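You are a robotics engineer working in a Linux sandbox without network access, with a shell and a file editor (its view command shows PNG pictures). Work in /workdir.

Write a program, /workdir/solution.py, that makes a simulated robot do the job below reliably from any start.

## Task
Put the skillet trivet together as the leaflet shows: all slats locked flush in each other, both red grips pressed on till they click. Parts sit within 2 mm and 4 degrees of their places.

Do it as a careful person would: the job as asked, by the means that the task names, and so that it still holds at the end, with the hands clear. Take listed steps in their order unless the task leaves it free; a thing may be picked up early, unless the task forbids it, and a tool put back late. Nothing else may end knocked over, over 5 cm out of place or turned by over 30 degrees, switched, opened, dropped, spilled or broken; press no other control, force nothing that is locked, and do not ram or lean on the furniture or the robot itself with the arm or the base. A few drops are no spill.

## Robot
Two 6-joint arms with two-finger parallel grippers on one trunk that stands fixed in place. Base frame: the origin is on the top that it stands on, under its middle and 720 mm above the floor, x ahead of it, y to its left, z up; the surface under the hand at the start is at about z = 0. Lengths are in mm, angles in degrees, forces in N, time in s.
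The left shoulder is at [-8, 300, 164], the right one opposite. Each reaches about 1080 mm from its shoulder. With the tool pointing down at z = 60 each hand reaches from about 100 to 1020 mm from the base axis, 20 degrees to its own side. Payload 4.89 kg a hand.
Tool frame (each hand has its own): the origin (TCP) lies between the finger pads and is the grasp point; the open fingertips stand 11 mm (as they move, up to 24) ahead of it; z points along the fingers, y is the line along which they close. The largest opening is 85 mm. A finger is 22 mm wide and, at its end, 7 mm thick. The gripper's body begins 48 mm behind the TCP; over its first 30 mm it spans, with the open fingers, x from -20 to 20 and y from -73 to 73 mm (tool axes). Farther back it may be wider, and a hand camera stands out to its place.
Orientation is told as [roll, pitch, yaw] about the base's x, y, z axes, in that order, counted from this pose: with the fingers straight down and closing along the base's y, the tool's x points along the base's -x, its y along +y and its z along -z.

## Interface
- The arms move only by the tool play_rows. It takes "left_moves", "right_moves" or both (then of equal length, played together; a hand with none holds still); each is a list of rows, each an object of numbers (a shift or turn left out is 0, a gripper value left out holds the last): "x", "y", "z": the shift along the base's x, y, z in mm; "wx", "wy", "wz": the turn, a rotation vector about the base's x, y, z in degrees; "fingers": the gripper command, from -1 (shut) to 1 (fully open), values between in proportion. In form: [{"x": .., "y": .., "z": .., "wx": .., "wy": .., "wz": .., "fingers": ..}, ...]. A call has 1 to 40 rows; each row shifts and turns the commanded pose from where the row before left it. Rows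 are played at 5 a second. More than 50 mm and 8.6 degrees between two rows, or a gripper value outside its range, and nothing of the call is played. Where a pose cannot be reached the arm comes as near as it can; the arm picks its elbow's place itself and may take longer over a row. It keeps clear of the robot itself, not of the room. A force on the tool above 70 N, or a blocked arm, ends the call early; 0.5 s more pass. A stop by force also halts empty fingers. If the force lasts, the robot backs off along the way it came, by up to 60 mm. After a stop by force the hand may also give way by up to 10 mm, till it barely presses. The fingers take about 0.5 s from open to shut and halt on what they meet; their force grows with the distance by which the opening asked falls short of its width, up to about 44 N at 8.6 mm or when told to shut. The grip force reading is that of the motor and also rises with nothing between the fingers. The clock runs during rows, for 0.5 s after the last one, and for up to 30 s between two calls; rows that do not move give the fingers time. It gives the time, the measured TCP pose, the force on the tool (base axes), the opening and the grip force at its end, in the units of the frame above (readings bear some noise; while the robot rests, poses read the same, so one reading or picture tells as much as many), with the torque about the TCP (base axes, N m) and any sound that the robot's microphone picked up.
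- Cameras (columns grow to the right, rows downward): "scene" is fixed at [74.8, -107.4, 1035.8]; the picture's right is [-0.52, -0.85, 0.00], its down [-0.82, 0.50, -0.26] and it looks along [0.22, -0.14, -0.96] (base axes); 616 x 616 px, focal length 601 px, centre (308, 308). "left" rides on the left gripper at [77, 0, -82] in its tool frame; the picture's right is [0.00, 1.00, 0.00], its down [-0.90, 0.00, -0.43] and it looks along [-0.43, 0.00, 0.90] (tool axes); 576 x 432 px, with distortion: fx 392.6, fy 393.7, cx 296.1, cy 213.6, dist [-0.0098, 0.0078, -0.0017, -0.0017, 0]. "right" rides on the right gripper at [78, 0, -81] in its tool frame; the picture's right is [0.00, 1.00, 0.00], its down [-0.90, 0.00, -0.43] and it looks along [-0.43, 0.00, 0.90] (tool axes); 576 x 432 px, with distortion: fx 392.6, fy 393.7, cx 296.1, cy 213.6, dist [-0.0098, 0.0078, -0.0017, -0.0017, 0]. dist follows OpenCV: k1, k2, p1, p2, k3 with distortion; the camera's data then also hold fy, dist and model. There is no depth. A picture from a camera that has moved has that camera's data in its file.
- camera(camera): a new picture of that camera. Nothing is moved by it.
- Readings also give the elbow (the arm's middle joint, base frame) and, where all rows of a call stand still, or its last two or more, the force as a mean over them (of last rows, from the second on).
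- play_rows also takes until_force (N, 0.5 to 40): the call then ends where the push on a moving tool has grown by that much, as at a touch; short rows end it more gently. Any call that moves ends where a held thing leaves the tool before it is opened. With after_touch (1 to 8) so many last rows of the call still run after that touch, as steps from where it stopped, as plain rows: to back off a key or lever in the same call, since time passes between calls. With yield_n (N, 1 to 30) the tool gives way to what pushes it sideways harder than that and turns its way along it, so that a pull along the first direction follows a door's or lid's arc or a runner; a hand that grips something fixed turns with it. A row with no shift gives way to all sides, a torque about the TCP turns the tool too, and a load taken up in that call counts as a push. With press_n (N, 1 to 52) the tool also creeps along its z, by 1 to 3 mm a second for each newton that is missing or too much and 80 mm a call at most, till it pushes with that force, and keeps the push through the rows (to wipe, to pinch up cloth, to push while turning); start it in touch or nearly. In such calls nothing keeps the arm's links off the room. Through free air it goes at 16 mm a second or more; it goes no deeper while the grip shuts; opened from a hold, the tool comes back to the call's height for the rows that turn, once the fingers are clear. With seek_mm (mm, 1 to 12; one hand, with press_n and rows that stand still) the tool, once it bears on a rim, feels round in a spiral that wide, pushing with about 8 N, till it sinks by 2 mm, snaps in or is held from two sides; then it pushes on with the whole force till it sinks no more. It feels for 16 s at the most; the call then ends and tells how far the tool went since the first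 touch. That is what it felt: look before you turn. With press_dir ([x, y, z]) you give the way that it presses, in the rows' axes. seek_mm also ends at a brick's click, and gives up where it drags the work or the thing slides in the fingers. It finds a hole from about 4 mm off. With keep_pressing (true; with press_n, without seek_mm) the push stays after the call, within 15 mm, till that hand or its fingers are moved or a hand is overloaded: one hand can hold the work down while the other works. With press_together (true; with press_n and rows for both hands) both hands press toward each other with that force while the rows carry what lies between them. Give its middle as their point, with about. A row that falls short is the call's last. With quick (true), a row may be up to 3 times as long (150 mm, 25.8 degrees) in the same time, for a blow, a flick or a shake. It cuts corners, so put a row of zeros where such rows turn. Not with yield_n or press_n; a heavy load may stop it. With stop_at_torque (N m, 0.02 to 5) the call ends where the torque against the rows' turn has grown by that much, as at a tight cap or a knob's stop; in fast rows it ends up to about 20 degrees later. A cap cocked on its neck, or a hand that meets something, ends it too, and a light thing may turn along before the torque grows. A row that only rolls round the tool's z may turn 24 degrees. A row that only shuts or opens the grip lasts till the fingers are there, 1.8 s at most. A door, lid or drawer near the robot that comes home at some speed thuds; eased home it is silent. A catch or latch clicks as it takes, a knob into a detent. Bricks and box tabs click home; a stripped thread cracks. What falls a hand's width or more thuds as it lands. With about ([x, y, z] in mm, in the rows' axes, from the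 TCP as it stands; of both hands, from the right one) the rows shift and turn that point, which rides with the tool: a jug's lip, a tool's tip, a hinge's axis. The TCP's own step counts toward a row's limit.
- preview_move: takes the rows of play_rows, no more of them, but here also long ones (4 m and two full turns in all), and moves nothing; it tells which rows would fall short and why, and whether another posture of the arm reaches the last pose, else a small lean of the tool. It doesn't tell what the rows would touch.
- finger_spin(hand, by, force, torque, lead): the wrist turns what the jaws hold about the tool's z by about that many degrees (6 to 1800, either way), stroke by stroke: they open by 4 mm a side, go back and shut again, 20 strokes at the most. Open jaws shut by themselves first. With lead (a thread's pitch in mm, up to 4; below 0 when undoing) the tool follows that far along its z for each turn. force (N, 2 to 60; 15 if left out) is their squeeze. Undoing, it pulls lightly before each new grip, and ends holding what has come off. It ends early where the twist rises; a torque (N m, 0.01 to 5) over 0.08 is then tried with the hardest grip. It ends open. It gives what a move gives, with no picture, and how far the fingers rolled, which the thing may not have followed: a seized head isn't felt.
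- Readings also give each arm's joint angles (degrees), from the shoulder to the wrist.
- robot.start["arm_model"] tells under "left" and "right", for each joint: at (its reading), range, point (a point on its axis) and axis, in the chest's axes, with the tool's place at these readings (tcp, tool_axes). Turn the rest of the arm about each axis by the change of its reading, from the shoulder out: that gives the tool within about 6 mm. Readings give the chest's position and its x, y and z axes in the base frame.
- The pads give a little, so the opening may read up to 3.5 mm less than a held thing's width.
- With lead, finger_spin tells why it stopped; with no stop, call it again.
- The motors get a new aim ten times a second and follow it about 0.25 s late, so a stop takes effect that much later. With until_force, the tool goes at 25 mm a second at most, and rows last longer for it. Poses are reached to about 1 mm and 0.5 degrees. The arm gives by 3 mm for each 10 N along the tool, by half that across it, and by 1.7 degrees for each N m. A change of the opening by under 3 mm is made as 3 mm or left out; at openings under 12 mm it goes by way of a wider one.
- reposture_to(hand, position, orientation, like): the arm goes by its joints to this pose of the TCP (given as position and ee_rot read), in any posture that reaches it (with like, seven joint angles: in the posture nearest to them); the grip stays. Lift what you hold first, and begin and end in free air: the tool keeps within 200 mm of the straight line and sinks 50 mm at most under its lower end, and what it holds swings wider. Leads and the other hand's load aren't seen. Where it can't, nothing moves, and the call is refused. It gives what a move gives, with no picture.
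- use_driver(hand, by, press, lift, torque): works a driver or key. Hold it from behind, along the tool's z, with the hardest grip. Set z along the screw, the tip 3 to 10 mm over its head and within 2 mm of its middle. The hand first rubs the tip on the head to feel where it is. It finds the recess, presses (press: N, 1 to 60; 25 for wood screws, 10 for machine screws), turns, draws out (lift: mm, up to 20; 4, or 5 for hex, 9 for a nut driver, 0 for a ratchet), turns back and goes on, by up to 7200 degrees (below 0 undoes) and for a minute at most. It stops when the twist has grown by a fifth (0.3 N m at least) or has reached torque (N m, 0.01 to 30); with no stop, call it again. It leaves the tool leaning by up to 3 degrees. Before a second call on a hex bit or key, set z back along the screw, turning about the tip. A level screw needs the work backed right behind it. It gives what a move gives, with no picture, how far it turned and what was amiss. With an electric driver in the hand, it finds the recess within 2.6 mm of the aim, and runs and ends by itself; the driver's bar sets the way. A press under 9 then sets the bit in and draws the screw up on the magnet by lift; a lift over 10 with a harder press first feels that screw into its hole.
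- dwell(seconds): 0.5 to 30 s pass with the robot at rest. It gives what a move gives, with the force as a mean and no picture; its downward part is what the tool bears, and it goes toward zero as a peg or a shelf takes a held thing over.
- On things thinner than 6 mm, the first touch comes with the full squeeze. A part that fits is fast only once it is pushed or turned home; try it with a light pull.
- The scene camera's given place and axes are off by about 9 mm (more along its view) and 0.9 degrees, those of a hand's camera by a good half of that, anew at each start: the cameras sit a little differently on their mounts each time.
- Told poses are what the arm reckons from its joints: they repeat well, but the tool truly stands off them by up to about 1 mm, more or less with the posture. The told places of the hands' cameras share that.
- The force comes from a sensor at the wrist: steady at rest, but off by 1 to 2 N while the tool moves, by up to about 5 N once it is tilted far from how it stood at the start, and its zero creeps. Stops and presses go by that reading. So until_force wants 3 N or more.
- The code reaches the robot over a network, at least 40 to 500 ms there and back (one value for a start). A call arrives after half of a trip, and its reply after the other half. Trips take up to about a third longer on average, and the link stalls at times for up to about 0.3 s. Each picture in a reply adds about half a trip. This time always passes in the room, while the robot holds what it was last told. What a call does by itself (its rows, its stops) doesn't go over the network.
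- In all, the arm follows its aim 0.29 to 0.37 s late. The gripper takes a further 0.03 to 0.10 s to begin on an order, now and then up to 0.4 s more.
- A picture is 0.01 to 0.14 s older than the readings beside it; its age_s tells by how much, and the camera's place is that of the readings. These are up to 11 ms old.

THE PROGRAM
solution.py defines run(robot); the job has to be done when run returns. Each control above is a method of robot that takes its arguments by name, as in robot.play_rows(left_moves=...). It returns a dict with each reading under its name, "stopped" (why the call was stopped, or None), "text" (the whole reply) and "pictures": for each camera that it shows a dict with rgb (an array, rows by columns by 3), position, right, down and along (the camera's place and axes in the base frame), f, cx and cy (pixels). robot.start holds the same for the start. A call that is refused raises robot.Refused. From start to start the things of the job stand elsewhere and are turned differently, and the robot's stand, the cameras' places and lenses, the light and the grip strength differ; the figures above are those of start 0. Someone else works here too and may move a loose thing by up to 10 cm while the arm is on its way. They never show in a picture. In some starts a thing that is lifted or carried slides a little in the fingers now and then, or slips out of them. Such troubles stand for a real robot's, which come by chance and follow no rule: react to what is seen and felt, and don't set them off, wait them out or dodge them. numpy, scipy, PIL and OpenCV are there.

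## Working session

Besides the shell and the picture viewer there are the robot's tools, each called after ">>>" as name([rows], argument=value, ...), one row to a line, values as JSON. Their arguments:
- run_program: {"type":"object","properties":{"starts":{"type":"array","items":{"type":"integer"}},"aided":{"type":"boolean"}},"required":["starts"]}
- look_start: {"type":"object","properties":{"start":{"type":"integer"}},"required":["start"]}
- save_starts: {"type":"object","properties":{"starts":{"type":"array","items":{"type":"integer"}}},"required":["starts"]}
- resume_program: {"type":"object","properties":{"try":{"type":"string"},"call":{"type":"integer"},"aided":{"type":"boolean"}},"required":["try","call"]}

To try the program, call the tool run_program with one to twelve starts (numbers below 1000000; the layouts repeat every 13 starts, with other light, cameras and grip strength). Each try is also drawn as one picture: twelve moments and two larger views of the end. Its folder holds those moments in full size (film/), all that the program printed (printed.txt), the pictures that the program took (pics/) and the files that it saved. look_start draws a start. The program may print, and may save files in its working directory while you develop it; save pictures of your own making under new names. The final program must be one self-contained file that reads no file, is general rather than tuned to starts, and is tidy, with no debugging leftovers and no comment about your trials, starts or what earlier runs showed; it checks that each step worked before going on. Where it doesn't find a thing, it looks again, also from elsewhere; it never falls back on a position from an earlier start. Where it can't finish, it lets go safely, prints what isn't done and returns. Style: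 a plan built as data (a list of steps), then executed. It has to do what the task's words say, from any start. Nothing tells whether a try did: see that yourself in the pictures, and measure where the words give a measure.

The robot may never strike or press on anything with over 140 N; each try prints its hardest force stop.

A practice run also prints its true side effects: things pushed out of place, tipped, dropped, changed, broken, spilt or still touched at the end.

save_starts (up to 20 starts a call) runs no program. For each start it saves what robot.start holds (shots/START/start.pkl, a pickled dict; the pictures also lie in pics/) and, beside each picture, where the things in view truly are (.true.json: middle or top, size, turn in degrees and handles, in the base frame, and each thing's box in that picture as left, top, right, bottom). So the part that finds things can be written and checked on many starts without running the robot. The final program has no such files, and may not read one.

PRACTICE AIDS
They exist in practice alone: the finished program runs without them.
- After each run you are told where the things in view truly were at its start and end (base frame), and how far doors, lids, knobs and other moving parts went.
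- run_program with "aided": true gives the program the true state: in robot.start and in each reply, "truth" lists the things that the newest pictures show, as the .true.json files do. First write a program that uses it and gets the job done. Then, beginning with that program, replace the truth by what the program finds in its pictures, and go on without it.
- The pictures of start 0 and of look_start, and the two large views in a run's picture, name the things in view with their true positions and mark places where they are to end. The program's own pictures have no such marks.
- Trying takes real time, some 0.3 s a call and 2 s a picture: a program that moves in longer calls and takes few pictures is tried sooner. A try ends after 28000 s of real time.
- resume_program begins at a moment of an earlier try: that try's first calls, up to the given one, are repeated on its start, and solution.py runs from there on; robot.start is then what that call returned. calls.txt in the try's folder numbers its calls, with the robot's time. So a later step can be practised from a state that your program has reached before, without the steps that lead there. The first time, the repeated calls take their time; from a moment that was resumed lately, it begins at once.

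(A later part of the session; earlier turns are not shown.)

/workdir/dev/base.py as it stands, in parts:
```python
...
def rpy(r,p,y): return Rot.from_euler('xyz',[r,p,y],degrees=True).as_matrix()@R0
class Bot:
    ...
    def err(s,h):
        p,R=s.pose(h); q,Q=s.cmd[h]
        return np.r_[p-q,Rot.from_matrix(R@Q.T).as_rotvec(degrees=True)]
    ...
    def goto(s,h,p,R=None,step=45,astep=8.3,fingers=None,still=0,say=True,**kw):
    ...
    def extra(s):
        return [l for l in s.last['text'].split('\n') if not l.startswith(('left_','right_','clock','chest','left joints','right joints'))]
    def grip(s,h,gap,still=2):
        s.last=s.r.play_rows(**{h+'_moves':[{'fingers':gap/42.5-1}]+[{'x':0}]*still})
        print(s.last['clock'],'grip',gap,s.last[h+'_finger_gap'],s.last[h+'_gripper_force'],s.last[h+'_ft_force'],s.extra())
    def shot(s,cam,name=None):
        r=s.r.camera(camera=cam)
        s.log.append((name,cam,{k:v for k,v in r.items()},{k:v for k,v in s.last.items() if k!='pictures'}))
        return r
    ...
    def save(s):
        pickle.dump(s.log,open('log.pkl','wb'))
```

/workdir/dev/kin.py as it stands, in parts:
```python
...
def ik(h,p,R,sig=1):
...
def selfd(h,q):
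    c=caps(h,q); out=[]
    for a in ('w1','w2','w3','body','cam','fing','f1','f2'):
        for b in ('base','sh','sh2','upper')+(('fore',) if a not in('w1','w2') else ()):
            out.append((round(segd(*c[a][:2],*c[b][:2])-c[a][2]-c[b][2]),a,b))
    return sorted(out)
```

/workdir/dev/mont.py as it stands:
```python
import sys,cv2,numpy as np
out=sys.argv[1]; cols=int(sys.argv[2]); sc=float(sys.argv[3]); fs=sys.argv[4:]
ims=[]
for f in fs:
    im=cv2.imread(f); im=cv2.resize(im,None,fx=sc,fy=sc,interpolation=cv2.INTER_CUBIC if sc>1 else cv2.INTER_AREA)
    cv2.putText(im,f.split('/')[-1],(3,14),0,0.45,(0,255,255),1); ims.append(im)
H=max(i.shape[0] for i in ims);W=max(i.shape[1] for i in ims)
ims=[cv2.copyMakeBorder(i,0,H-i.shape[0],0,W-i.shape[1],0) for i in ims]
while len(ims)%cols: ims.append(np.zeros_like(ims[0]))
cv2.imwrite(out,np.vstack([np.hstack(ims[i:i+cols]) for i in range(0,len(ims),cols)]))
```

```bash
cd /workdir
cat > dev/layouts.py <<'EOF'
import json,glob
def layout(i):
    th={}
    for f in glob.glob(f'/workdir/shots/{i}/pics/*.true.json'):
        for t in json.load(open(f))['things']: th[(t['name'],tuple(t['centre']))]=t
    return [t for k,t in sorted(th.items())]
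EOF
cat > dev/reach.py <<'EOF'
exec(open('/workdir/dev/base.py').read()); exec(open('/workdir/dev/kin.py').read()); exec(open('/workdir/dev/layouts.py').read())
def ok(h,p,R,sig):
    q=ik(h,p,R,sig)
    if q is None: return False
    if abs(q[0])>168 or not -90<q[1]<110 or not 12<q[2]<157 or not -63<q[3]<270 or not 15<abs(q[4])<165 or abs(q[5])>172: return False
    for d,a,b in selfd(h,q):
        if d<(10 if a=='cam' else 15 if b=='base' else 27): return False
    return True
def pose(c,yaw,s,tilt,z):
    u=np.array([np.cos(np.radians(yaw)),np.sin(np.radians(yaw)),0])
    return np.array([c[0],c[1],z])+u*s, rpy(0,0,yaw)@Rot.from_euler('y',tilt,degrees=True).as_matrix()
def opts(c,yaw,z,ss,tilts=(0,15,-15,30,-30,45,-45)):
    o={}
    for h in('right','left'):
        for sig in (1,-1):
            for t in tilts:
                if any(all(ok(h,*pose(c,yaw+f,s,t,z+dz),sig) for dz in (0,50)) for f in (0,180) for s in ss):
                    o[h[0].upper()+('' if sig>0 else 'f')]=abs(t); break
    return o
if __name__=='__main__':
  for i in range(13):
    L=layout(i); print('---',i)
    s=''
    for t in L:
        if 'slat' in t['name'] or 'grip' in t['name']:
            yaw=t['yaw']+(90 if 'grip' in t['name'] and False else 0)
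            o=opts(t['centre'],yaw,25,[0])
            if o.get('R',1) and o.get('L',1):
                s+=f"{t['name'][:10]} {t['centre'][:2]}@{t['yaw']} {o} ends {opts(t['centre'],yaw,25,[-t['size'][0]/2+20,t['size'][0]/2-20])}\n"
    print(s,end='')
    P=[t for t in L if 'plate' in t['name']][0]; a=np.radians(P['yaw']); u=np.array([np.cos(a),np.sin(a)]); v=np.array([-u[1],u[0]]); c=np.array(P['centre'][:2])
    f=lambda o:''.join(k+(str(v) if v else '') for k,v in o.items())
    print(' pale',[f(opts(c+v*k,P['yaw'],35,[0],(0,15,-15,30,-30))) for k in (-80,-48,-16,16,48,80)])
    print(' dark',[f(opts(c+u*k,P['yaw']+90,40,[0],(0,15,-15,30,-30))) for k in (-144,-80,-48,-16,16,48,80,144)])
EOF
time python3 dev/reach.py
```

```text
--- 0
long dark  [221.0, -625.0]@-83.0 {'R': 15, 'Rf': 0, 'L': 45} ends {'R': 0, 'Rf': 0, 'L': 15}
short pale [69.0, -560.0]@-3.0 {} ends {'R': 45, 'Rf': 30}
 pale ['RRfL', 'RRfL', 'RRfL', 'RRfL', 'RRfL', 'RRfLLf30']
 dark ['Rf30LLf30', 'R30RfLLf30', 'R15RfLLf30', 'RRfLLf30', 'RRfLLf30', 'RRfLLf30', 'RRfLLf30', 'RRfLLf30']
--- 1
long dark  [236.0, -597.0]@-89.0 {'R': 15, 'Rf': 0, 'L': 45} ends {'R': 0, 'Rf': 0, 'L': 15}
short pale [102.0, -629.0]@157.0 {'R': 30, 'Rf': 0} ends {'R': 15, 'Rf': 0}
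 pale ['R30Rf15LLf30', 'R15RfLLf30', 'R15RfLLf30', 'RRfLLf30', 'RRfLLf30', 'RRfLLf30']
 dark ['RRfLLf30', 'RRfLLf15', 'RRfL', 'RRfL', 'RRfL', 'RRfL', 'R15RfL', 'R15RfL']
--- 2
short dark [321.0, -450.0]@-89.0 {'R': 15, 'Rf': 0, 'L': 15} ends {'R': 0, 'Rf': 0, 'L': 0, 'Lf': 45}
 pale ['RRfLLf15', 'RRfLLf15', 'RRfLLf15', 'RRfLLf15', 'RRfLLf15', 'RRfLLf15']
 dark ['RRf15LLf', 'RRfLLf15', 'RRfLLf15', 'RRfLLf15', 'RRfLLf15', 'RRfLLf30', 'RRfLLf15', 'RRfL']
--- 3
long dark  [240.0, -604.0]@-90.0 {'R': 15, 'Rf': 0, 'L': 45} ends {'R': 0, 'Rf': 0, 'L': 15}
short pale [90.0, -673.0]@176.0 {'R': 15, 'Rf': 0} ends {'R': 0, 'Rf': 0}
 pale ['R30RfLLf30', 'R15RfLLf30', 'RRfLLf30', 'RRfLLf30', 'RRfLLf30', 'RRfL']
 dark ['RRfLLf30', 'RRfL', 'RRfL', 'RRfL', 'RRfL', 'RRfL', 'RRfL', 'RRfL15']
--- 4
 pale ['RRfLLf', 'RRfLLf', 'RRfLLf', 'RRfLLf15', 'RRfLLf15', 'RRfLLf15']
 dark ['RRf15LLf', 'RRfLLf', 'RRfLLf', 'RRfLLf', 'RRfLLf15', 'RRfLLf15', 'RRfLLf15', 'RRfLLf30']
--- 5
 pale ['R15RfLLf30', 'RRfLLf30', 'RRfLLf30', 'RRfLLf30', 'RRfL', 'RRfL']
 dark ['RRfLLf30', 'RRfL', 'RRfL', 'RRfL', 'RRfL', 'RRfL', 'RRfL', 'RRfL15']
--- 6
short dark [53.0, -571.0]@32.0 {'L': 45} ends {'R': 30, 'Rf': 0, 'L': 30}
short pale [162.0, -626.0]@-76.0 {'R': 15, 'Rf': 0, 'L': 45} ends {'R': 0, 'Rf': 0, 'L': 30}
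 pale ['R30RfLLf30', 'R15RfLLf30', 'RRfLLf30', 'RRfLLf30', 'RRfLLf30', 'RRfL']
 dark ['RRfLLf30', 'RRfL', 'RRfL', 'RRfL', 'RRfL', 'RRfL', 'RRfL', 'RRfL15']
--- 7
 pale ['RRfLLf15', 'RRfLLf15', 'RRfLLf15', 'RRfLLf15', 'RRfLLf15', 'RRfLLf15']
 dark ['RRf15LLf', 'RRfLLf15', 'RRfLLf15', 'RRfLLf15', 'RRfLLf15', 'RRfLLf30', 'RRfLLf30', 'RRfL']
--- 8
long dark  [240.0, -604.0]@-90.0 {'R': 15, 'Rf': 0, 'L': 45} ends {'R': 0, 'Rf': 0, 'L': 15}
short pale [125.0, -588.0]@162.0 {'R': 30, 'Rf': 15} ends {'R': 15, 'Rf': 0}
 pale ['R15RfL', 'R15RfL', 'R15RfL', 'R15RfL', 'RRfL', 'RRfL']
 dark ['LLf30', 'R30Rf15LLf30', 'R30Rf15LLf30', 'R15RfLLf30', 'RRfLLf30', 'RRfLLf30', 'RRfL', 'RRfL']
--- 9
long dark  [167.0, -641.0]@-87.0 {'R': 15, 'Rf': 0} ends {'R': 0, 'Rf': 0, 'L': 30}
short dark [-25.0, -608.0]@60.0 {'R': 15, 'Rf': 0, 'L': 45} ends {'R': 15, 'Rf': 0, 'L': 30}
 pale ['Rf30LLf30', 'Rf15LLf30', 'RfLLf30', 'R30RfLLf30', 'RRfL', 'RRfL']
 dark ['RRfLLf30', 'R15RfL', 'R15RfL', 'R15RfL', 'R15RfL', 'R15RfL', 'R15RfL', 'R15Rf']
--- 10
 pale ['RRfLLf15', 'RRfLLf15', 'RRfLLf15', 'RRfLLf15', 'RRfLLf15', 'RRfLLf15']
 dark ['RRf15LLf', 'RRfLLf15', 'RRfLLf15', 'RRfLLf15', 'RRfLLf15', 'RRfLLf30', 'RRfLLf15', 'RRfL']
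--- 11
 pale ['RRfLLf15', 'RRfLLf15', 'RRfLLf15', 'RRfLLf15', 'RRfLLf15', 'RRfLLf15']
 dark ['RRf15LLf', 'RRfLLf15', 'RRfLLf15', 'RRfLLf15', 'RRfLLf30', 'RRfLLf30', 'RRfLLf15', 'RRfL']
--- 12
 pale ['RRfLLf15', 'RRfLLf15', 'RRfLLf15', 'RRfLLf15', 'RRfLLf15', 'RRfLLf15']
 dark ['RRf15LLf', 'RRfLLf15', 'RRfLLf15', 'RRfLLf15', 'RRfLLf15', 'RRfLLf30', 'RRfLLf30', 'RRfL']
real	0m5.990s
user	0m6.033s
sys	0m0.084s
```

```bash
cd /workdir
cat > dev/geo1.py <<'EOF'
exec(open('/workdir/dev/base.py').read())
from scipy.optimize import least_squares
from scipy.ndimage import map_coordinates, gaussian_filter1d
log=pickle.load(open(sys.argv[1]+'/log.pkl','rb'))
pics=[r['pictures'][c] for n,c,r,_ in log if n=='cal']
def cam(p,d):
    R=np.stack([p['right'],p['down'],p['along']],1); u,_,v=np.linalg.svd(R); R=u@v
    return p['position']+R@d[:3], R@Rot.from_rotvec(d[3:6],degrees=True).as_matrix()
def proj(p,d,P):
    o,R=cam(p,d); c=(P-o)@R; x,y=c[:,0]/c[:,2],c[:,1]/c[:,2]; k1,k2,p1,p2,_=p['dist']; r2=x*x+y*y; g=1+k1*r2+k2*r2*r2
    fs=1+d[6]/100
    return np.stack([fs*p['f']*(x*g+2*p1*x*y+p2*(r2+2*x*x))+p['cx']+d[7],fs*p['fy']*(y*g+p1*(r2+2*y*y)+2*p2*x*y)+p['cy']+d[8]],1)
def outline(g):
    Rr,T,W,E=g[:4]; P=[];N=[]
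    a=np.radians(np.arange(24,157,1.5)); 
    for s in(1,-1):
        P.append(s*Rr*np.c_[np.cos(a),np.sin(a)]);N.append(s*np.c_[np.cos(a),np.sin(a)])
        y=np.arange(-34,35,2.); P.append(s*np.c_[0*y+E,y]);N.append(s*np.c_[0*y+1,0*y])
        for k in(1,-1):
            x=np.arange(127,147,2.); P.append(s*np.c_[x,0*x+k*W]);N.append(s*np.c_[0*x,0*x+k])
    return np.vstack(P),np.vstack(N)
def world(x,p):
    P,N=outline(x[12:]); a=np.radians(x[11]); Rz=np.array([[np.cos(a),-np.sin(a)],[np.sin(a),np.cos(a)]])
    P=P@Rz.T+x[9:11]; N=N@Rz.T; near=((p['position'][:2]-P)*N).sum(1)>0
    return np.c_[P,np.where(near,x[17],x[13])+x[18]],np.c_[N,0*near],near
x=np.r_[np.zeros(9),267,-60,-90,130,9,46,158,0,0,0]
sig=np.r_[5,5,5,.6,.6,.6,.3,1,1,99,99,9,1,5,9,1,1,1,.5]
x0=x.copy()
if len(sys.argv)>2: sig[6:9]=1e-4
for w in (20,12,6,4,3,3):
    obs=[]
    for p in pics:
        im=p['rgb'].astype('f4'); L=im.mean(2); B=(im[...,2]-im[...,0])/(L+10)
        P,N,near=world(x,p); uv=proj(p,x,P); t=proj(p,x,P+np.cross(N,[0,0,.1]))-uv; n=np.c_[t[:,1],-t[:,0]]; n/=np.linalg.norm(n,axis=1)[:,None]
        n*=np.sign(((proj(p,x,P+N*.1)-uv)*n).sum(1))[:,None]
        s=np.arange(-w-4,w+4.01,.25); Q=uv[:,None]+s[None,:,None]*n[:,None]
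        pr=map_coordinates(L,[Q[...,1],Q[...,0]],order=1); pb=map_coordinates(B,[Q[...,1],Q[...,0]],order=1)
        g=gaussian_filter1d(pr,3,axis=1,order=1)[:,16:-16]; k=g.argmax(1); i=np.arange(len(k)); kk=np.clip(k,1,g.shape[1]-2)
        sub=.5*(g[i,kk-1]-g[i,kk+1])/(g[i,kk-1]-2*g[i,kk]+g[i,kk+1]-1e-9)
        off=s[16:-16][kk]+.25*np.clip(sub,-1,1)
        good=(k==kk)&(g[i,k]>.8)&(pb[i,k+32]>.2)&(pb[i,k]<.2)&(uv[:,0]>w+5)&(uv[:,0]<570-w)&(uv[:,1]>w+5)&(uv[:,1]<426-w)&~((uv[:,1]>285)&((uv[:,0]<175)|(uv[:,0]>425)))
        obs.append((good,uv+n*off[:,None],n,near))
    def res(x,split=False):
        o=[((proj(p,x,world(x,p)[0])-q)*n).sum(1)[g]+x[16] for p,(g,q,n,_) in zip(pics,obs)]
        return o if split else np.r_[np.concatenate(o)/3,(x-x0)/sig*.3]
    x=least_squares(res,x,loss='soft_l1',f_scale=.15).x
print('cam',x[:9],'pose',x[9:12],'R,T,W,E,bias,zb,z0',x[12:])
for r,(g,q,n,near),p in zip(res(x,True),obs,pics):
    def r1(d): 
        y=x.copy(); y[9:12]+=d; return np.r_[((proj(p,y,world(y,p)[0])-q)*n).sum(1)[g]+x[16],d*.1]
    d=least_squares(r1,np.zeros(3),loss='soft_l1',f_scale=.3)
    print(len(r),'mad %.2f -> %.2f'%(np.median(abs(r)),np.median(abs(d.fun))),d.x,p['position'])
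np.save('dev/x.npy',x)
EOF
time python3 dev/geo1.py runs/004_start4;  python3 dev/geo1.py runs/004_start4 fix | head -1
```

```text
cam [-1.47 -2.42 -2.41  0.13  0.28  0.29 -0.73 -0.87 -0.08] pose [266.74 -60.37 -89.94] R,T,W,E,bias,zb,z0 [131.53   6.91  47.85 159.23  -0.58  -7.58  -0.16]
224 mad 0.10 -> 0.10 [ 0.13  0.06 -0.01] [194.9 -59.8 331.3]
125 mad 0.11 -> 0.08 [-0.05  0.07 -0.02] [244.8 -59.8 231.2]
136 mad 0.18 -> 0.08 [-0.16 -0.09 -0.16] [ 264.9 -106.6  231.3]
143 mad 0.25 -> 0.07 [-0.14 -0.21 -0.12] [ 311.8 -126.2  231.7]
236 mad 0.31 -> 0.19 [-0.07 -0.38 -0.07] [ 311.2 -176.1  331.5]
259 mad 0.25 -> 0.16 [-0.16 -0.02  0.02] [ 379.8 -127.6  281.5]
106 mad 0.23 -> 0.12 [ 0.12  0.14 -0.05] [312.  -96.9 180.8]
89 mad 0.18 -> 0.13 [-0.06  0.03  0.3 ] [274.6 -58.7 180.6]
135 mad 0.21 -> 0.08 [ 0.14 -0.21 -0.04] [264.1 -12.2 230.8]
140 mad 0.11 -> 0.13 [-0.13 -0.03  0.02] [311.5   7.2 230.9]
238 mad 0.24 -> 0.09 [-0.13 -0.37  0.08] [310.9  57.4 330.8]
265 mad 0.26 -> 0.28 [ 0.22  0.33 -0.01] [380.4   9.7 280.9]
79 mad 0.15 -> 0.13 [0.03 0.03 0.15] [311.2 -42.6 141.3]
70 mad 0.18 -> 0.07 [ 0.18  0.17 -2.45] [294.7 -58.7 140.6]
223 mad 0.20 -> 0.12 [ 0.06  0.12 -0.  ] [277.  -58.9 255.7]
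109 mad 0.12 -> 0.08 [ 0.03  0.09 -0.  ] [211.4 -59.1 200.2]
95 mad 0.13 -> 0.05 [-0.18 -0.02  0.08] [235.1 -92.9 224. ]
98 mad 0.29 -> 0.10 [ 0.42 -0.1  -0.21] [234.9 -24.  223.5]
cam [-1.41 -2.32 -3.67  0.1   0.37  0.28 -0.   -0.    0.  ] pose [266.99 -60.37 -89.94] R,T,W,E,bias,zb,z0 [131.11   7.61  47.79 158.68  -0.89  -6.29  -0.16]
real	0m10.512s
user	0m13.637s
sys	0m0.287s
```

```bash
cd /workdir && cat > dev/e4.py <<'EOF'
def run(robot):
    sys.stdout=open('log.txt','w',buffering=1)
    b=Bot(robot); h='right'
    T=robot.start['truth']
    def near(name,xy): return min([t for t in T if name in t['name']],key=lambda t:np.hypot(*(np.array(t['centre'][:2])-xy)))
    def touch(xy,z,R,tag,f=4):
        b.goto(h,[*xy,z+8],R,say=False)
        r=b.goto(h,[*xy,z-8],R,step=1,until_force=f,say=False); 
        print(tag,'touch',r[h+'_position'],r[h+'_ft_force'],r['stopped'])
        b.last=robot.dwell(seconds=.5); print('   ',b.last[h+'_position'],b.last[h+'_ft_force']); b.cmd[h]=(np.array([*xy,b.pose(h)[0][2]]),R)
        b.goto(h,[*xy,z+30],R,say=False)
    b.goto('left',[450,420,330],rpy(0,0,0),say=False)
    b.goto(h,[420,-250,100],rpy(0,0,0)); b.grip(h,0); b.shot(h,'shut')
    touch([420,-250],24,rpy(0,0,0),'table')
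    b.goto(h,[267,-60,70],rpy(0,0,0))
    touch([267,-60],32,rpy(0,0,0),'plate')
    P=[t for t in b.shot(h,'x')['truth'] if 'plate' in t['name']][0]; print(P)
    c=np.array(P['centre'][:2]); a=P['yaw']
    if abs(c[0]-267)<1: c=np.array([266.9,-60.35]); a=-89.94
    d=lambda a:np.array([np.cos(np.radians(a)),np.sin(np.radians(a))])
    def fine(p,R):
        b.goto(h,p+[0,0,3],R,say=False,still=1); e=b.err(h)
        R2=Rot.from_rotvec(-e[3:],degrees=True).as_matrix()@R
        b.goto(h,p-e[:3]*[1,1,0],R2,say=False,still=1)
        print('fine',b.pose(h)[0]-p,b.last[h+'_ee_rot'])
    def move(t,yaw,z,xy,yaw2,z2,tag,gap=26,s=0,press=30):
        p=np.array(t['centre'][:2])-s*d(yaw); xy=xy-s*d(yaw2)
        b.goto(h,[*b.cmd[h][0][:2],90],say=False)
        b.goto(h,[*p,90],rpy(0,0,yaw),fingers=gap/42.5-1,say=False); b.shot(h,tag)
        b.goto(h,[*p,z],step=30,still=1); b.grip(h,0,1); b.shot(h,tag)
        b.goto(h,[*p,100],say=False); b.shot(h,tag)
        b.goto(h,[*xy,150],rpy(0,0,yaw2),say=False,still=1); b.shot(h,tag)
        fine(np.array([*xy,z2+(15 if 'pale' in tag else 25)]),rpy(0,0,yaw2)); b.shot(h,tag)
        q=b.cmd[h][0].copy()
        for zz in np.arange(q[2]-2,z2-7,-2.):
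            r=b.goto(h,[*q[:2],zz],say=False,still=2); print('  ',tag,round(zz-z2,1),b.pose(h)[0]-[*xy,z2],r[h+'_ft_force'],r[h+'_ft_torque'],b.extra() or '')
            if r[h+'_ft_force'][2]>(18 if 'grip' not in tag else 45): break
        b.shot(h,tag)
        b.grip(h,gap-4); b.goto(h,[*q[:2],z2+35],say=False); b.shot(h,tag)
        print([ (u['centre'],u['yaw'],u['tilt'],u['foot_top_z']) for u in b.shot(h,tag)['truth'] if u['name']==t['name'] and np.hypot(*(np.array(u['centre'][:2])-xy))<12+s])
        b.grip(h,0); xy=xy+s*d(yaw2)
        for zz in np.arange(62,44,-2.):
            r=b.goto(h,[*xy,zz],say=False,still=2); print('   press',zz,b.pose(h)[0][2],r[h+'_ft_force'],b.extra() or '')
            if r[h+'_ft_force'][2]>press: break
        b.goto(h,[*xy,100],say=False)
    u=d(a);v=d(a+90)
    move(near('long pale',[319,-358]),-93,33,c+16*v,a,41,'pale',press=20)
    move(near('long pale',[227,-343]),-85,33,c-16*v,a,41,'pale2',s=32,press=20)
    move(near('long dark',[363,-372]),-93,40,c+16*u,a+90,48,'dark',s=32,press=40)
    move(near('grip',[450,-322]),66,32,c+145*u,a+90,40,'grip',gap=40,press=45)
    b.shot('scene')
    b.save()
EOF
cat dev/base.py dev/e4.py > solution.py
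```

```text
(no output)
```

>>> run_program(starts=[4], aided=true)

```text
start 4: the program ran to its end; ended at 278 s after 181 calls; force stops 0; side effects: none; picture: runs/006_start4/film.png
truly, at the start (base frame, mm): trivet plate middle [267.0, -60.0, 10.0], turned -90.0 degrees; short pale slat middle [151.0, 193.0, 11.0], turned -66.0 degrees; short dark slat middle [272.0, -317.0, 11.0], turned -91.0 degrees; long pale slat middle [227.0, -343.0, 11.0], turned -85.0 degrees; long dark slat middle [29.0, 190.0, 11.0], turned 129.0 degrees; long pale slat middle [286.0, 271.0, 11.0], turned -87.0 degrees; long dark slat middle [190.0, -354.0, 11.0], turned -90.0 degrees; long pale slat middle [319.0, -358.0, 11.0], turned -93.0 degrees; long dark slat middle [319.0, 234.0, 11.0], turned -90.0 degrees; long pale slat middle [362.0, 234.0, 11.0], turned -90.0 degrees; long dark slat middle [363.0, -372.0, 11.0], turned -93.0 degrees; short pale slat middle [52.0, -170.0, 11.0], turned 28.0 degrees; short dark slat middle [231.0, 281.0, 11.0], turned -85.0 degrees; trivet grip middle [493.0, 292.0, 10.0], turned 26.0 degrees; trivet grip middle [450.0, -322.0, 10.0], turned 156.0 degrees; leaflet middle [559.0, -6.0, 133.0], turned -90.0 degrees
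truly, at the end (base frame, mm): trivet plate middle [267.0, -60.0, 10.0], turned -90.0 degrees; short pale slat middle [151.0, 193.0, 11.0], turned -66.0 degrees; short dark slat middle [272.0, -317.0, 11.0], turned -91.0 degrees; long pale slat middle [236.0, -400.0, 11.0], turned -85.0 degrees; long dark slat middle [29.0, 190.0, 11.0], turned 129.0 degrees; long pale slat middle [286.0, 271.0, 11.0], turned -87.0 degrees; long dark slat middle [190.0, -354.0, 11.0], turned -90.0 degrees; long pale slat middle [284.0, -60.0, 19.0], turned -90.0 degrees; long dark slat middle [319.0, 234.0, 11.0], turned -90.0 degrees; long pale slat middle [362.0, 234.0, 11.0], turned -90.0 degrees; long dark slat middle [267.0, -77.0, 19.0], turned 0.0 degrees; short pale slat middle [52.0, -170.0, 11.0], turned 28.0 degrees; short dark slat middle [231.0, 281.0, 11.0], turned -85.0 degrees; trivet grip middle [493.0, 292.0, 10.0], turned 26.0 degrees; trivet grip middle [267.0, -203.0, 18.0], turned 90.0 degrees; pillar middle [377.0, 420.0, 75.0], turned -90.0 degrees
```

```bash
cd /workdir; cat runs/006*/log.txt | sed 's/  */ /g' | cut -c1-170
```

```text
4.3 right [ 420 -250 100] err [-0.5 0.5 -0.4 -0.1 0. 0. ] F [0.4, 1.2, 0.2] gap 85.0 []
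6.8 grip 0 0.0 27.5 [0.4, 1.1, 0.4] []
table touch [420.1, -249.6, 24.1] [0.6, -0.2, 0.6] stopped in row 11 (right hand): the force on the tool changed by as much as was asked; the commanded pose now lies on t
 [420.0, -249.6, 24.1] [0.6, 0.2, 0.8]
17.0 right [267 -60 70] err [-0.5 -0.1 0.4 -0.2 -0.1 -0. ] F [0.6, -0.8, 0.0] gap 0.0 []
plate touch [267.3, -59.5, 32.1] [0.6, 0.7, 0.2] stopped in row 11 (right hand): the force on the tool changed by as much as was asked; the commanded pose now lies on the
 [267.3, -59.5, 32.1] [0.8, 0.5, 0.2]
{'name': 'trivet plate', 'centre': [267.0, -60.0, 10.0], 'size': [316.0, 260.0, 19.0], 'yaw': -90.0, 'tilt': 0, 'foot_top_z': [0.0, 19.0]}
31.9 right [ 319. -358. 33.] err [-0.3 0.7 0. 0.09 -0.1 0.2 ] F [-0.3, 0.2, 0.1] gap 26.1 []
33.5 grip 0 12.1 37.6 [-0.6, 0.9, 1.8] []
fine [-0.3 -0.17 -0.9 ] [0.1, 0.0, -90.0]
 pale 13.0 [-0.4 -0.27 12.9 ] [1.4, -0.4, 0.2] [0.06, 0.2, 0.01] 
 pale 11.0 [-0.3 -0.27 11. ] [1.2, 0.0, 0.6] [0.03, 0.16, 0.01] 
 pale 9.0 [-0.4 -0.27 8.9 ] [2.0, 0.1, 0.1] [-0.01, 0.3, 0.01] 
 pale 7.0 [-0.3 -0.27 6.7 ] [1.5, 0.3, 0.5] [-0.03, 0.23, 0.02] 
 pale 5.0 [ 0. -0.27 4.8 ] [2.2, 0.6, 1.5] [-0.07, 0.09, 0.01] 
 pale 3.0 [0. 0.03 3.6 ] [2.2, 2.4, 3.7] [-0.37, 0.25, 0.05] 
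 pale 1.0 [ 0.1 -0.17 0.8 ] [1.3, 0.0, 1.2] [0.19, 0.14, 0.03] 
 pale -1.0 [0.2 0.03 0.4 ] [0.5, -0.3, 4.7] [0.09, 0.19, 0.04] 
 pale -3.0 [0.2 0.03 0.4 ] [-0.7, -1.9, 9.2] [0.15, 0.2, 0.04] 
 pale -5.0 [0.3 0.13 0.3 ] [-1.9, -2.7, 15.1] [0.07, 0.23, 0.02] 
63.1 grip 22 21.8 0.1 [0.1, 0.4, 0.7] []
[([284.0, -60.0, 19.0], -90.0, 0, [8.0, 30.0])]
67.6 grip 0 0.0 30.3 [0.8, 0.5, 0.9] []
 press 62.0 62.3 [0.2, 1.1, 0.2] 
 press 60.0 60.3 [0.1, 0.8, 0.0] 
 press 58.0 58.2 [1.0, 0.9, 0.0] 
 press 56.0 56.3 [0.6, -0.3, 0.0] 
 press 54.0 54.3 [1.2, 1.2, -0.7] 
 press 52.0 54.1 [-1.2, -0.3, 6.3] 
 press 50.0 54.1 [-2.6, -1.5, 12.0] 
 press 48.0 54.0 [-3.3, -2.4, 17.6] 
 press 46.0 54.0 [-4.6, -3.5, 23.2] 
89.9 right [ 224.21 -311.12 33. ] err [ 27.09 112.82 50.7 -0.1 0.1 0. ] F [0.7, 0.5, -0.2] gap 26.1 stopped in row 2 (right hand): the arm was blocked (forearm on somethi
91.6 grip 0 0.0 31.0 [0.8, 0.4, -0.1] ['hardest press of base, trunk or arm so far: 52 N', 'stops so far: 2']
fine [ 0.43 -0.73 0.2 ] [0.1, 0.1, -90.0]
 pale2 13.0 [ 0.43 -0.73 12.9 ] [0.9, 1.2, 0.4] [-0.16, 0.14, 0.01] ['hardest press of base, trunk or arm so far: 81 N', 'stops so far: 3']
 pale2 11.0 [ 0.63 -0.73 10.8 ] [0.8, 0.4, 0.3] [-0.03, 0.12, 0.01] ['hardest press of base, trunk or arm so far: 81 N', 'stops so far: 3']
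 pale2 9.0 [ 0.53 -0.63 10. ] [0.7, 0.5, 0.3] [-0.05, 0.11, 0.0] ['hardest press of base, trunk or arm so far: 81 N', 'stops so far: 3']
 pale2 7.0 [ 0.73 -0.53 7.9 ] [0.7, 1.1, 0.2] [-0.15, 0.08, 0.01] ['hardest press of base, trunk or arm so far: 81 N', 'stops so far: 3']
 pale2 5.0 [ 0.53 -0.53 5.2 ] [0.8, 1.2, -0.1] [-0.15, 0.11, 0.03] ['hardest press of base, trunk or arm so far: 81 N', 'stops so far: 3']
 pale2 3.0 [ 0.73 -0.53 3.2 ] [0.5, 0.3, 0.1] [-0.01, 0.08, 0.01] ['hardest press of base, trunk or arm so far: 81 N', 'stops so far: 3']
 pale2 1.0 [ 0.63 -0.73 0.9 ] [0.0, 0.0, -0.1] [-0.01, 0.0, 0.02] ['hardest press of base, trunk or arm so far: 81 N', 'stops so far: 3']
 pale2 -1.0 [ 0.63 -0.43 -0.9 ] [-0.2, 1.0, 0.3] [-0.13, -0.02, 0.03] ['hardest press of base, trunk or arm so far: 81 N', 'stops so far: 3']
 pale2 -3.0 [ 0.63 -0.43 -3.3 ] [0.6, 0.3, 0.2] [-0.04, 0.11, 0.01] ['hardest press of base, trunk or arm so far: 81 N', 'stops so far: 3']
 pale2 -5.0 [ 0.63 -0.63 -4. ] [0.3, 0.8, -0.3] [-0.13, 0.05, 0.01] ['hardest press of base, trunk or arm so far: 81 N', 'stops so far: 3']
121.4 grip 22 21.8 0.0 [0.1, 0.4, -0.2] ['hardest press of base, trunk or arm so far: 81 N', 'stops so far: 3']
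[]
125.9 grip 0 0.0 29.8 [1.1, 0.7, -0.5] ['hardest press of base, trunk or arm so far: 81 N', 'stops so far: 3']
 press 62.0 62.1 [0.7, 0.8, 0.6] ['hardest press of base, trunk or arm so far: 81 N', 'stops so far: 3']
 press 60.0 60.4 [0.6, 0.4, 1.3] ['hardest press of base, trunk or arm so far: 81 N', 'stops so far: 3']
 press 58.0 58.2 [0.1, 1.1, 0.8] ['hardest press of base, trunk or arm so far: 81 N', 'stops so far: 3']
 press 56.0 56.2 [0.2, 1.5, 1.2] ['hardest press of base, trunk or arm so far: 81 N', 'stops so far: 3']
 press 54.0 54.2 [0.6, 0.7, 0.2] ['hardest press of base, trunk or arm so far: 81 N', 'stops so far: 3']
 press 52.0 52.1 [0.3, 0.6, 0.7] ['hardest press of base, trunk or arm so far: 81 N', 'stops so far: 3']
 press 50.0 50.1 [1.5, 0.4, 0.4] ['hardest press of base, trunk or arm so far: 81 N', 'stops so far: 3']
 press 48.0 48.2 [0.5, 0.2, 0.4] ['hardest press of base, trunk or arm so far: 81 N', 'stops so far: 3']
 press 46.0 46.0 [1.1, 0.3, 0.0] ['hardest press of base, trunk or arm so far: 81 N', 'stops so far: 3']
148.3 right [ 364.67 -340.04 40. ] err [-0.27 -0.46 0.5 0.09 -0.11 -0. ] F [0.4, 1.3, 1.1] gap 26.1 ['hardest press of base, trunk or arm so far: 81 N', 'stops so far: 3'
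149.9 grip 0 12.1 38.0 [-0.5, 1.1, 0.1] ['hardest press of base, trunk or arm so far: 81 N', 'stops so far: 3']
fine [0.68 0.18 0.6 ] [0.1, 0.0, 0.0]
 dark 23.0 [ 0.48 0.28 23.4 ] [0.6, 1.0, -0.2] [-0.12, 0.08, 0.01] ['hardest press of base, trunk or arm so far: 81 N', 'stops so far: 3']
 dark 21.0 [ 0.38 -0.02 22.2 ] [0.0, 0.6, 0.0] [-0.07, 0.0, 0.01] ['hardest press of base, trunk or arm so far: 81 N', 'stops so far: 3']
 dark 19.0 [ 0.48 -0.02 20.2 ] [0.3, 0.5, -0.2] [-0.06, 0.05, 0.01] ['hardest press of base, trunk or arm so far: 81 N', 'stops so far: 3']
 dark 17.0 [ 0.58 0.08 18. ] [0.3, 0.7, 0.2] [-0.08, 0.06, 0.0] ['hardest press of base, trunk or arm so far: 81 N', 'stops so far: 3']
 dark 15.0 [ 0.48 0.18 15.8 ] [0.6, 0.8, -0.1] [-0.1, 0.11, 0.01] ['hardest press of base, trunk or arm so far: 81 N', 'stops so far: 3']
 dark 13.0 [ 0.48 0.08 13.8 ] [1.1, 0.3, 0.3] [-0.04, 0.18, 0.01] ['hardest press of base, trunk or arm so far: 81 N', 'stops so far: 3']
 dark 11.0 [ 0.38 0.28 11.7 ] [0.7, -0.2, 0.2] [0.05, 0.13, 0.01] ['hardest press of base, trunk or arm so far: 81 N', 'stops so far: 3']
 dark 9.0 [0.48 0.18 9.3 ] [0.8, 0.2, 0.2] [-0.02, 0.13, 0.02] ['hardest press of base, trunk or arm so far: 81 N', 'stops so far: 3']
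 dark 7.0 [0.38 0.18 8.3 ] [1.1, -0.1, 0.0] [0.02, 0.16, 0.02] ['hardest press of base, trunk or arm so far: 81 N', 'stops so far: 3']
 dark 5.0 [0.68 0.18 6.2 ] [0.3, 0.5, 0.6] [-0.08, 0.05, -0.01] ['hardest press of base, trunk or arm so far: 81 N', 'stops so far: 3']
 dark 3.0 [0.18 0.08 4.1 ] [0.7, 0.3, 0.7] [-0.03, 0.11, -0.01] ['hardest press of base, trunk or arm so far: 81 N', 'stops so far: 3']
 dark 1.0 [ 0.48 -0.12 2. ] [0.2, 0.6, 0.7] [-0.11, 0.01, 0.0] ['hardest press of base, trunk or arm so far: 81 N', 'stops so far: 3']
 dark -1.0 [ 0.38 -0.22 0.5 ] [0.0, -0.8, 1.8] [0.05, -0.11, -0.03] ['hardest press of base, trunk or arm so far: 81 N', 'stops so far: 3']
 dark -3.0 [ 0.48 -0.22 0.4 ] [-0.9, -1.8, 6.6] [0.06, 0.11, 0.01] ['hardest press of base, trunk or arm so far: 81 N', 'stops so far: 3']
 dark -5.0 [ 0.48 -0.22 0.4 ] [-2.2, -2.5, 12.7] [-0.04, 0.09, 0.01] ['hardest press of base, trunk or arm so far: 81 N', 'stops so far: 3']
188.6 grip 22 21.8 0.1 [0.2, -0.1, 0.3] ['hardest press of base, trunk or arm so far: 81 N', 'stops so far: 3']
[([267.0, -77.0, 19.0], 0.0, 0, [8.0, 30.0])]
193.1 grip 0 0.0 30.5 [1.0, 0.2, 0.5] ['hardest press of base, trunk or arm so far: 81 N', 'stops so far: 3']
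 press 62.0 62.9 [0.3, 0.2, 0.7] ['hardest press of base, trunk or arm so far: 81 N', 'stops so far: 3']
 press 60.0 60.9 [0.2, 0.2, 0.2] ['hardest press of base, trunk or arm so far: 81 N', 'stops so far: 3']
 press 58.0 58.9 [0.4, 0.2, -0.1] ['hardest press of base, trunk or arm so far: 81 N', 'stops so far: 3']
 press 56.0 56.9 [0.4, 1.1, 0.1] ['hardest press of base, trunk or arm so far: 81 N', 'stops so far: 3']
 press 54.0 54.8 [0.2, 0.6, 0.5] ['hardest press of base, trunk or arm so far: 81 N', 'stops so far: 3']
 press 52.0 54.0 [-0.5, 0.4, 4.0] ['hardest press of base, trunk or arm so far: 81 N', 'stops so far: 3']
 press 50.0 54.0 [-1.3, -0.7, 9.3] ['hardest press of base, trunk or arm so far: 81 N', 'stops so far: 3']
 press 48.0 53.9 [-2.8, -1.7, 14.9] ['hardest press of base, trunk or arm so far: 81 N', 'stops so far: 3']
 press 46.0 53.9 [-3.8, -3.2, 20.6] ['hardest press of base, trunk or arm so far: 81 N', 'stops so far: 3']
215.6 right [ 450. -322. 32.] err [ 0.1 0.1 1.2 -0.18 0.08 0. ] F [0.6, 0.9, -0.6] gap 40.2 ['hardest press of base, trunk or arm so far: 81 N', 'stops so far: 3']
217.3 grip 0 21.8 38.0 [1.0, 0.8, -0.6] ['hardest press of base, trunk or arm so far: 81 N', 'stops so far: 3']
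fine [ 0.25 -0.05 0.1 ] [0.3, 0.0, -0.3]
 grip 23.0 [ 0.35 0.05 23.1 ] [-0.2, 1.5, 0.1] [-0.2, -0.03, 0.0] ['hardest press of base, trunk or arm so far: 81 N', 'stops so far: 4']
 grip 21.0 [ 0.15 -0.15 20.9 ] [0.3, 1.5, -0.3] [-0.22, 0.05, 0.01] ['hardest press of base, trunk or arm so far: 81 N', 'stops so far: 4']
 grip 19.0 [ 0.35 0.05 18.8 ] [0.6, 0.6, 0.2] [-0.09, 0.09, 0.02] ['hardest press of base, trunk or arm so far: 81 N', 'stops so far: 4']
 grip 17.0 [ 0.35 0.15 17. ] [0.6, 0.6, 0.4] [-0.08, 0.09, 0.0] ['hardest press of base, trunk or arm so far: 81 N', 'stops so far: 4']
 grip 15.0 [ 0.35 -0.25 14.8 ] [0.0, 0.1, 0.8] [0.0, 0.0, 0.01] ['hardest press of base, trunk or arm so far: 81 N', 'stops so far: 4']
 grip 13.0 [ 0.45 -0.05 12.7 ] [-0.3, 0.4, 0.1] [-0.07, -0.03, 0.01] ['hardest press of base, trunk or arm so far: 81 N', 'stops so far: 4']
 grip 11.0 [ 0.35 0.15 11.4 ] [-0.4, 1.5, 1.6] [-0.15, -0.09, 0.03] ['hardest press of base, trunk or arm so far: 81 N', 'stops so far: 4']
 grip 9.0 [ 0.15 0.75 10.2 ] [-0.5, 3.1, 3.9] [-0.02, -0.09, 0.08] ['hardest press of base, trunk or arm so far: 81 N', 'stops so far: 4']
 grip 7.0 [0.45 1.25 9.4 ] [-1.2, 5.3, 6.9] [0.06, 0.08, 0.07] ['hardest press of base, trunk or arm so far: 81 N', 'stops so far: 4']
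 grip 5.0 [0.45 1.65 6.2 ] [-1.3, 5.5, 1.8] [0.07, 0.03, 0.08] ['hardest press of base, trunk or arm so far: 81 N', 'stops so far: 4']
 grip 3.0 [0.15 1.55 3.6 ] [-0.6, 4.4, 1.3] [0.04, 0.03, 0.06] ['hardest press of base, trunk or arm so far: 81 N', 'stops so far: 4']
 grip 1.0 [0.25 1.85 2.3 ] [-1.4, 4.1, 3.8] [0.0, 0.03, 0.06] ['hardest press of base, trunk or arm so far: 81 N', 'stops so far: 4']
 grip -1.0 [0.35 1.75 2.1 ] [-3.0, 6.6, 8.5] [0.05, 0.09, 0.09] ['hardest press of base, trunk or arm so far: 81 N', 'stops so far: 4']
 grip -3.0 [0.45 1.95 2. ] [-4.3, 3.3, 15.1] [-0.06, 0.14, 0.05] ['hardest press of base, trunk or arm so far: 81 N', 'stops so far: 4']
 grip -5.0 [0.15 1.95 1. ] [-7.9, 6.1, 18.5] [0.06, 0.17, 0.05] ['heard: snap', 'hardest press of base, trunk or arm so far: 81 N', 'stops so far: 4']
256.2 grip 36 35.9 0.1 [-0.4, 0.2, -0.1] ['hardest press of base, trunk or arm so far: 81 N', 'stops so far: 4']
[([267.0, -203.0, 18.0], 90.0, 0, [8.0, 28.0])]
260.8 grip 0 0.0 30.1 [0.4, 1.1, 1.0] ['hardest press of base, trunk or arm so far: 81 N', 'stops so far: 4']
 press 62.0 62.1 [0.6, -0.1, 0.3] ['hardest press of base, trunk or arm so far: 81 N', 'stops so far: 4']
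 press 60.0 60.1 [0.6, 0.4, 0.7] ['hardest press of base, trunk or arm so far: 81 N', 'stops so far: 4']
 press 58.0 58.0 [0.4, 0.8, 0.6] ['hardest press of base, trunk or arm so far: 81 N', 'stops so far: 4']
 press 56.0 56.0 [0.0, 0.5, 1.0] ['hardest press of base, trunk or arm so far: 81 N', 'stops so far: 4']
 press 54.0 53.9 [0.1, -0.1, 0.6] ['hardest press of base, trunk or arm so far: 81 N', 'stops so far: 4']
 press 52.0 51.9 [0.4, -0.3, 0.8] ['hardest press of base, trunk or arm so far: 81 N', 'stops so far: 4']
 press 50.0 51.9 [-1.3, -0.6, 6.8] ['hardest press of base, trunk or arm so far: 81 N', 'stops so far: 4']
 press 48.0 51.9 [-3.1, -1.1, 12.6] ['hardest press of base, trunk or arm so far: 81 N', 'stops so far: 4']
 press 46.0 51.8 [-5.1, -1.7, 19.4] ['hardest press of base, trunk or arm so far: 81 N', 'stops so far: 4']
```

```bash
cd /workdir; grep -E "blocked|touch \[" runs/006*/log.txt | cut -c1-420; grep -iE "stop|block" runs/006*/calls.txt | cut -c1-250
P=runs/006_start4/pics; ls $P/*_right.png | tr '\n' ' ' | sed "s#$P/##g"; F=($(ls $P/*_right.png)); python3 dev/mont.py pics/a.png 3 1 ${F[4]} ${F[5]} ${F[6]} ${F[7]} ${F[20]} ${F[22]} ${F[23]} ${F[28]} ${F[31]}
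```

```text
table touch [420.1, -249.6, 24.1] [0.6, -0.2, 0.6] stopped in row 11 (right hand): the force on the tool changed by as much as was asked; the commanded pose now lies on the row's line, as far along as the tool got
plate touch [267.3, -59.5, 32.1] [0.6, 0.7, 0.2] stopped in row 11 (right hand): the force on the tool changed by as much as was asked; the commanded pose now lies on the row's line, as far along as the tool got
89.9 right [ 224.21 -311.12   33.  ] err [ 27.09 112.82  50.7   -0.1    0.1    0.  ] F [0.7, 0.5, -0.2] gap 26.1 stopped in row 2 (right hand): the arm was blocked (forearm on something outside); the commanded pose is now the measured one ['the right forearm leant on something, up to 39 N', 'hardest press of base, trunk or arm so far: 52 N', 'stops so far: 2', 'stopped in row 2 (right hand): the arm was blocked (fore
000_right.png 005_right.png 018_right.png 022_right.png 025_right.png 028_right.png 030_right.png 034_right.png 048_right.png 051_right.png 052_right.png 070_right.png 074_right.png 076_right.png 079_right.png 083_right.png 097_right.png 100_right.png 101_right.png 118_right.png 122_right.png 124_right.png 127_right.png 130_right.png 149_right.png 152_right.png 153_right.png 169_right.png 172_right.png 175_right.png 177_right.png 180_right.png 198_right.png 201_right.png 203_right.png 
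```

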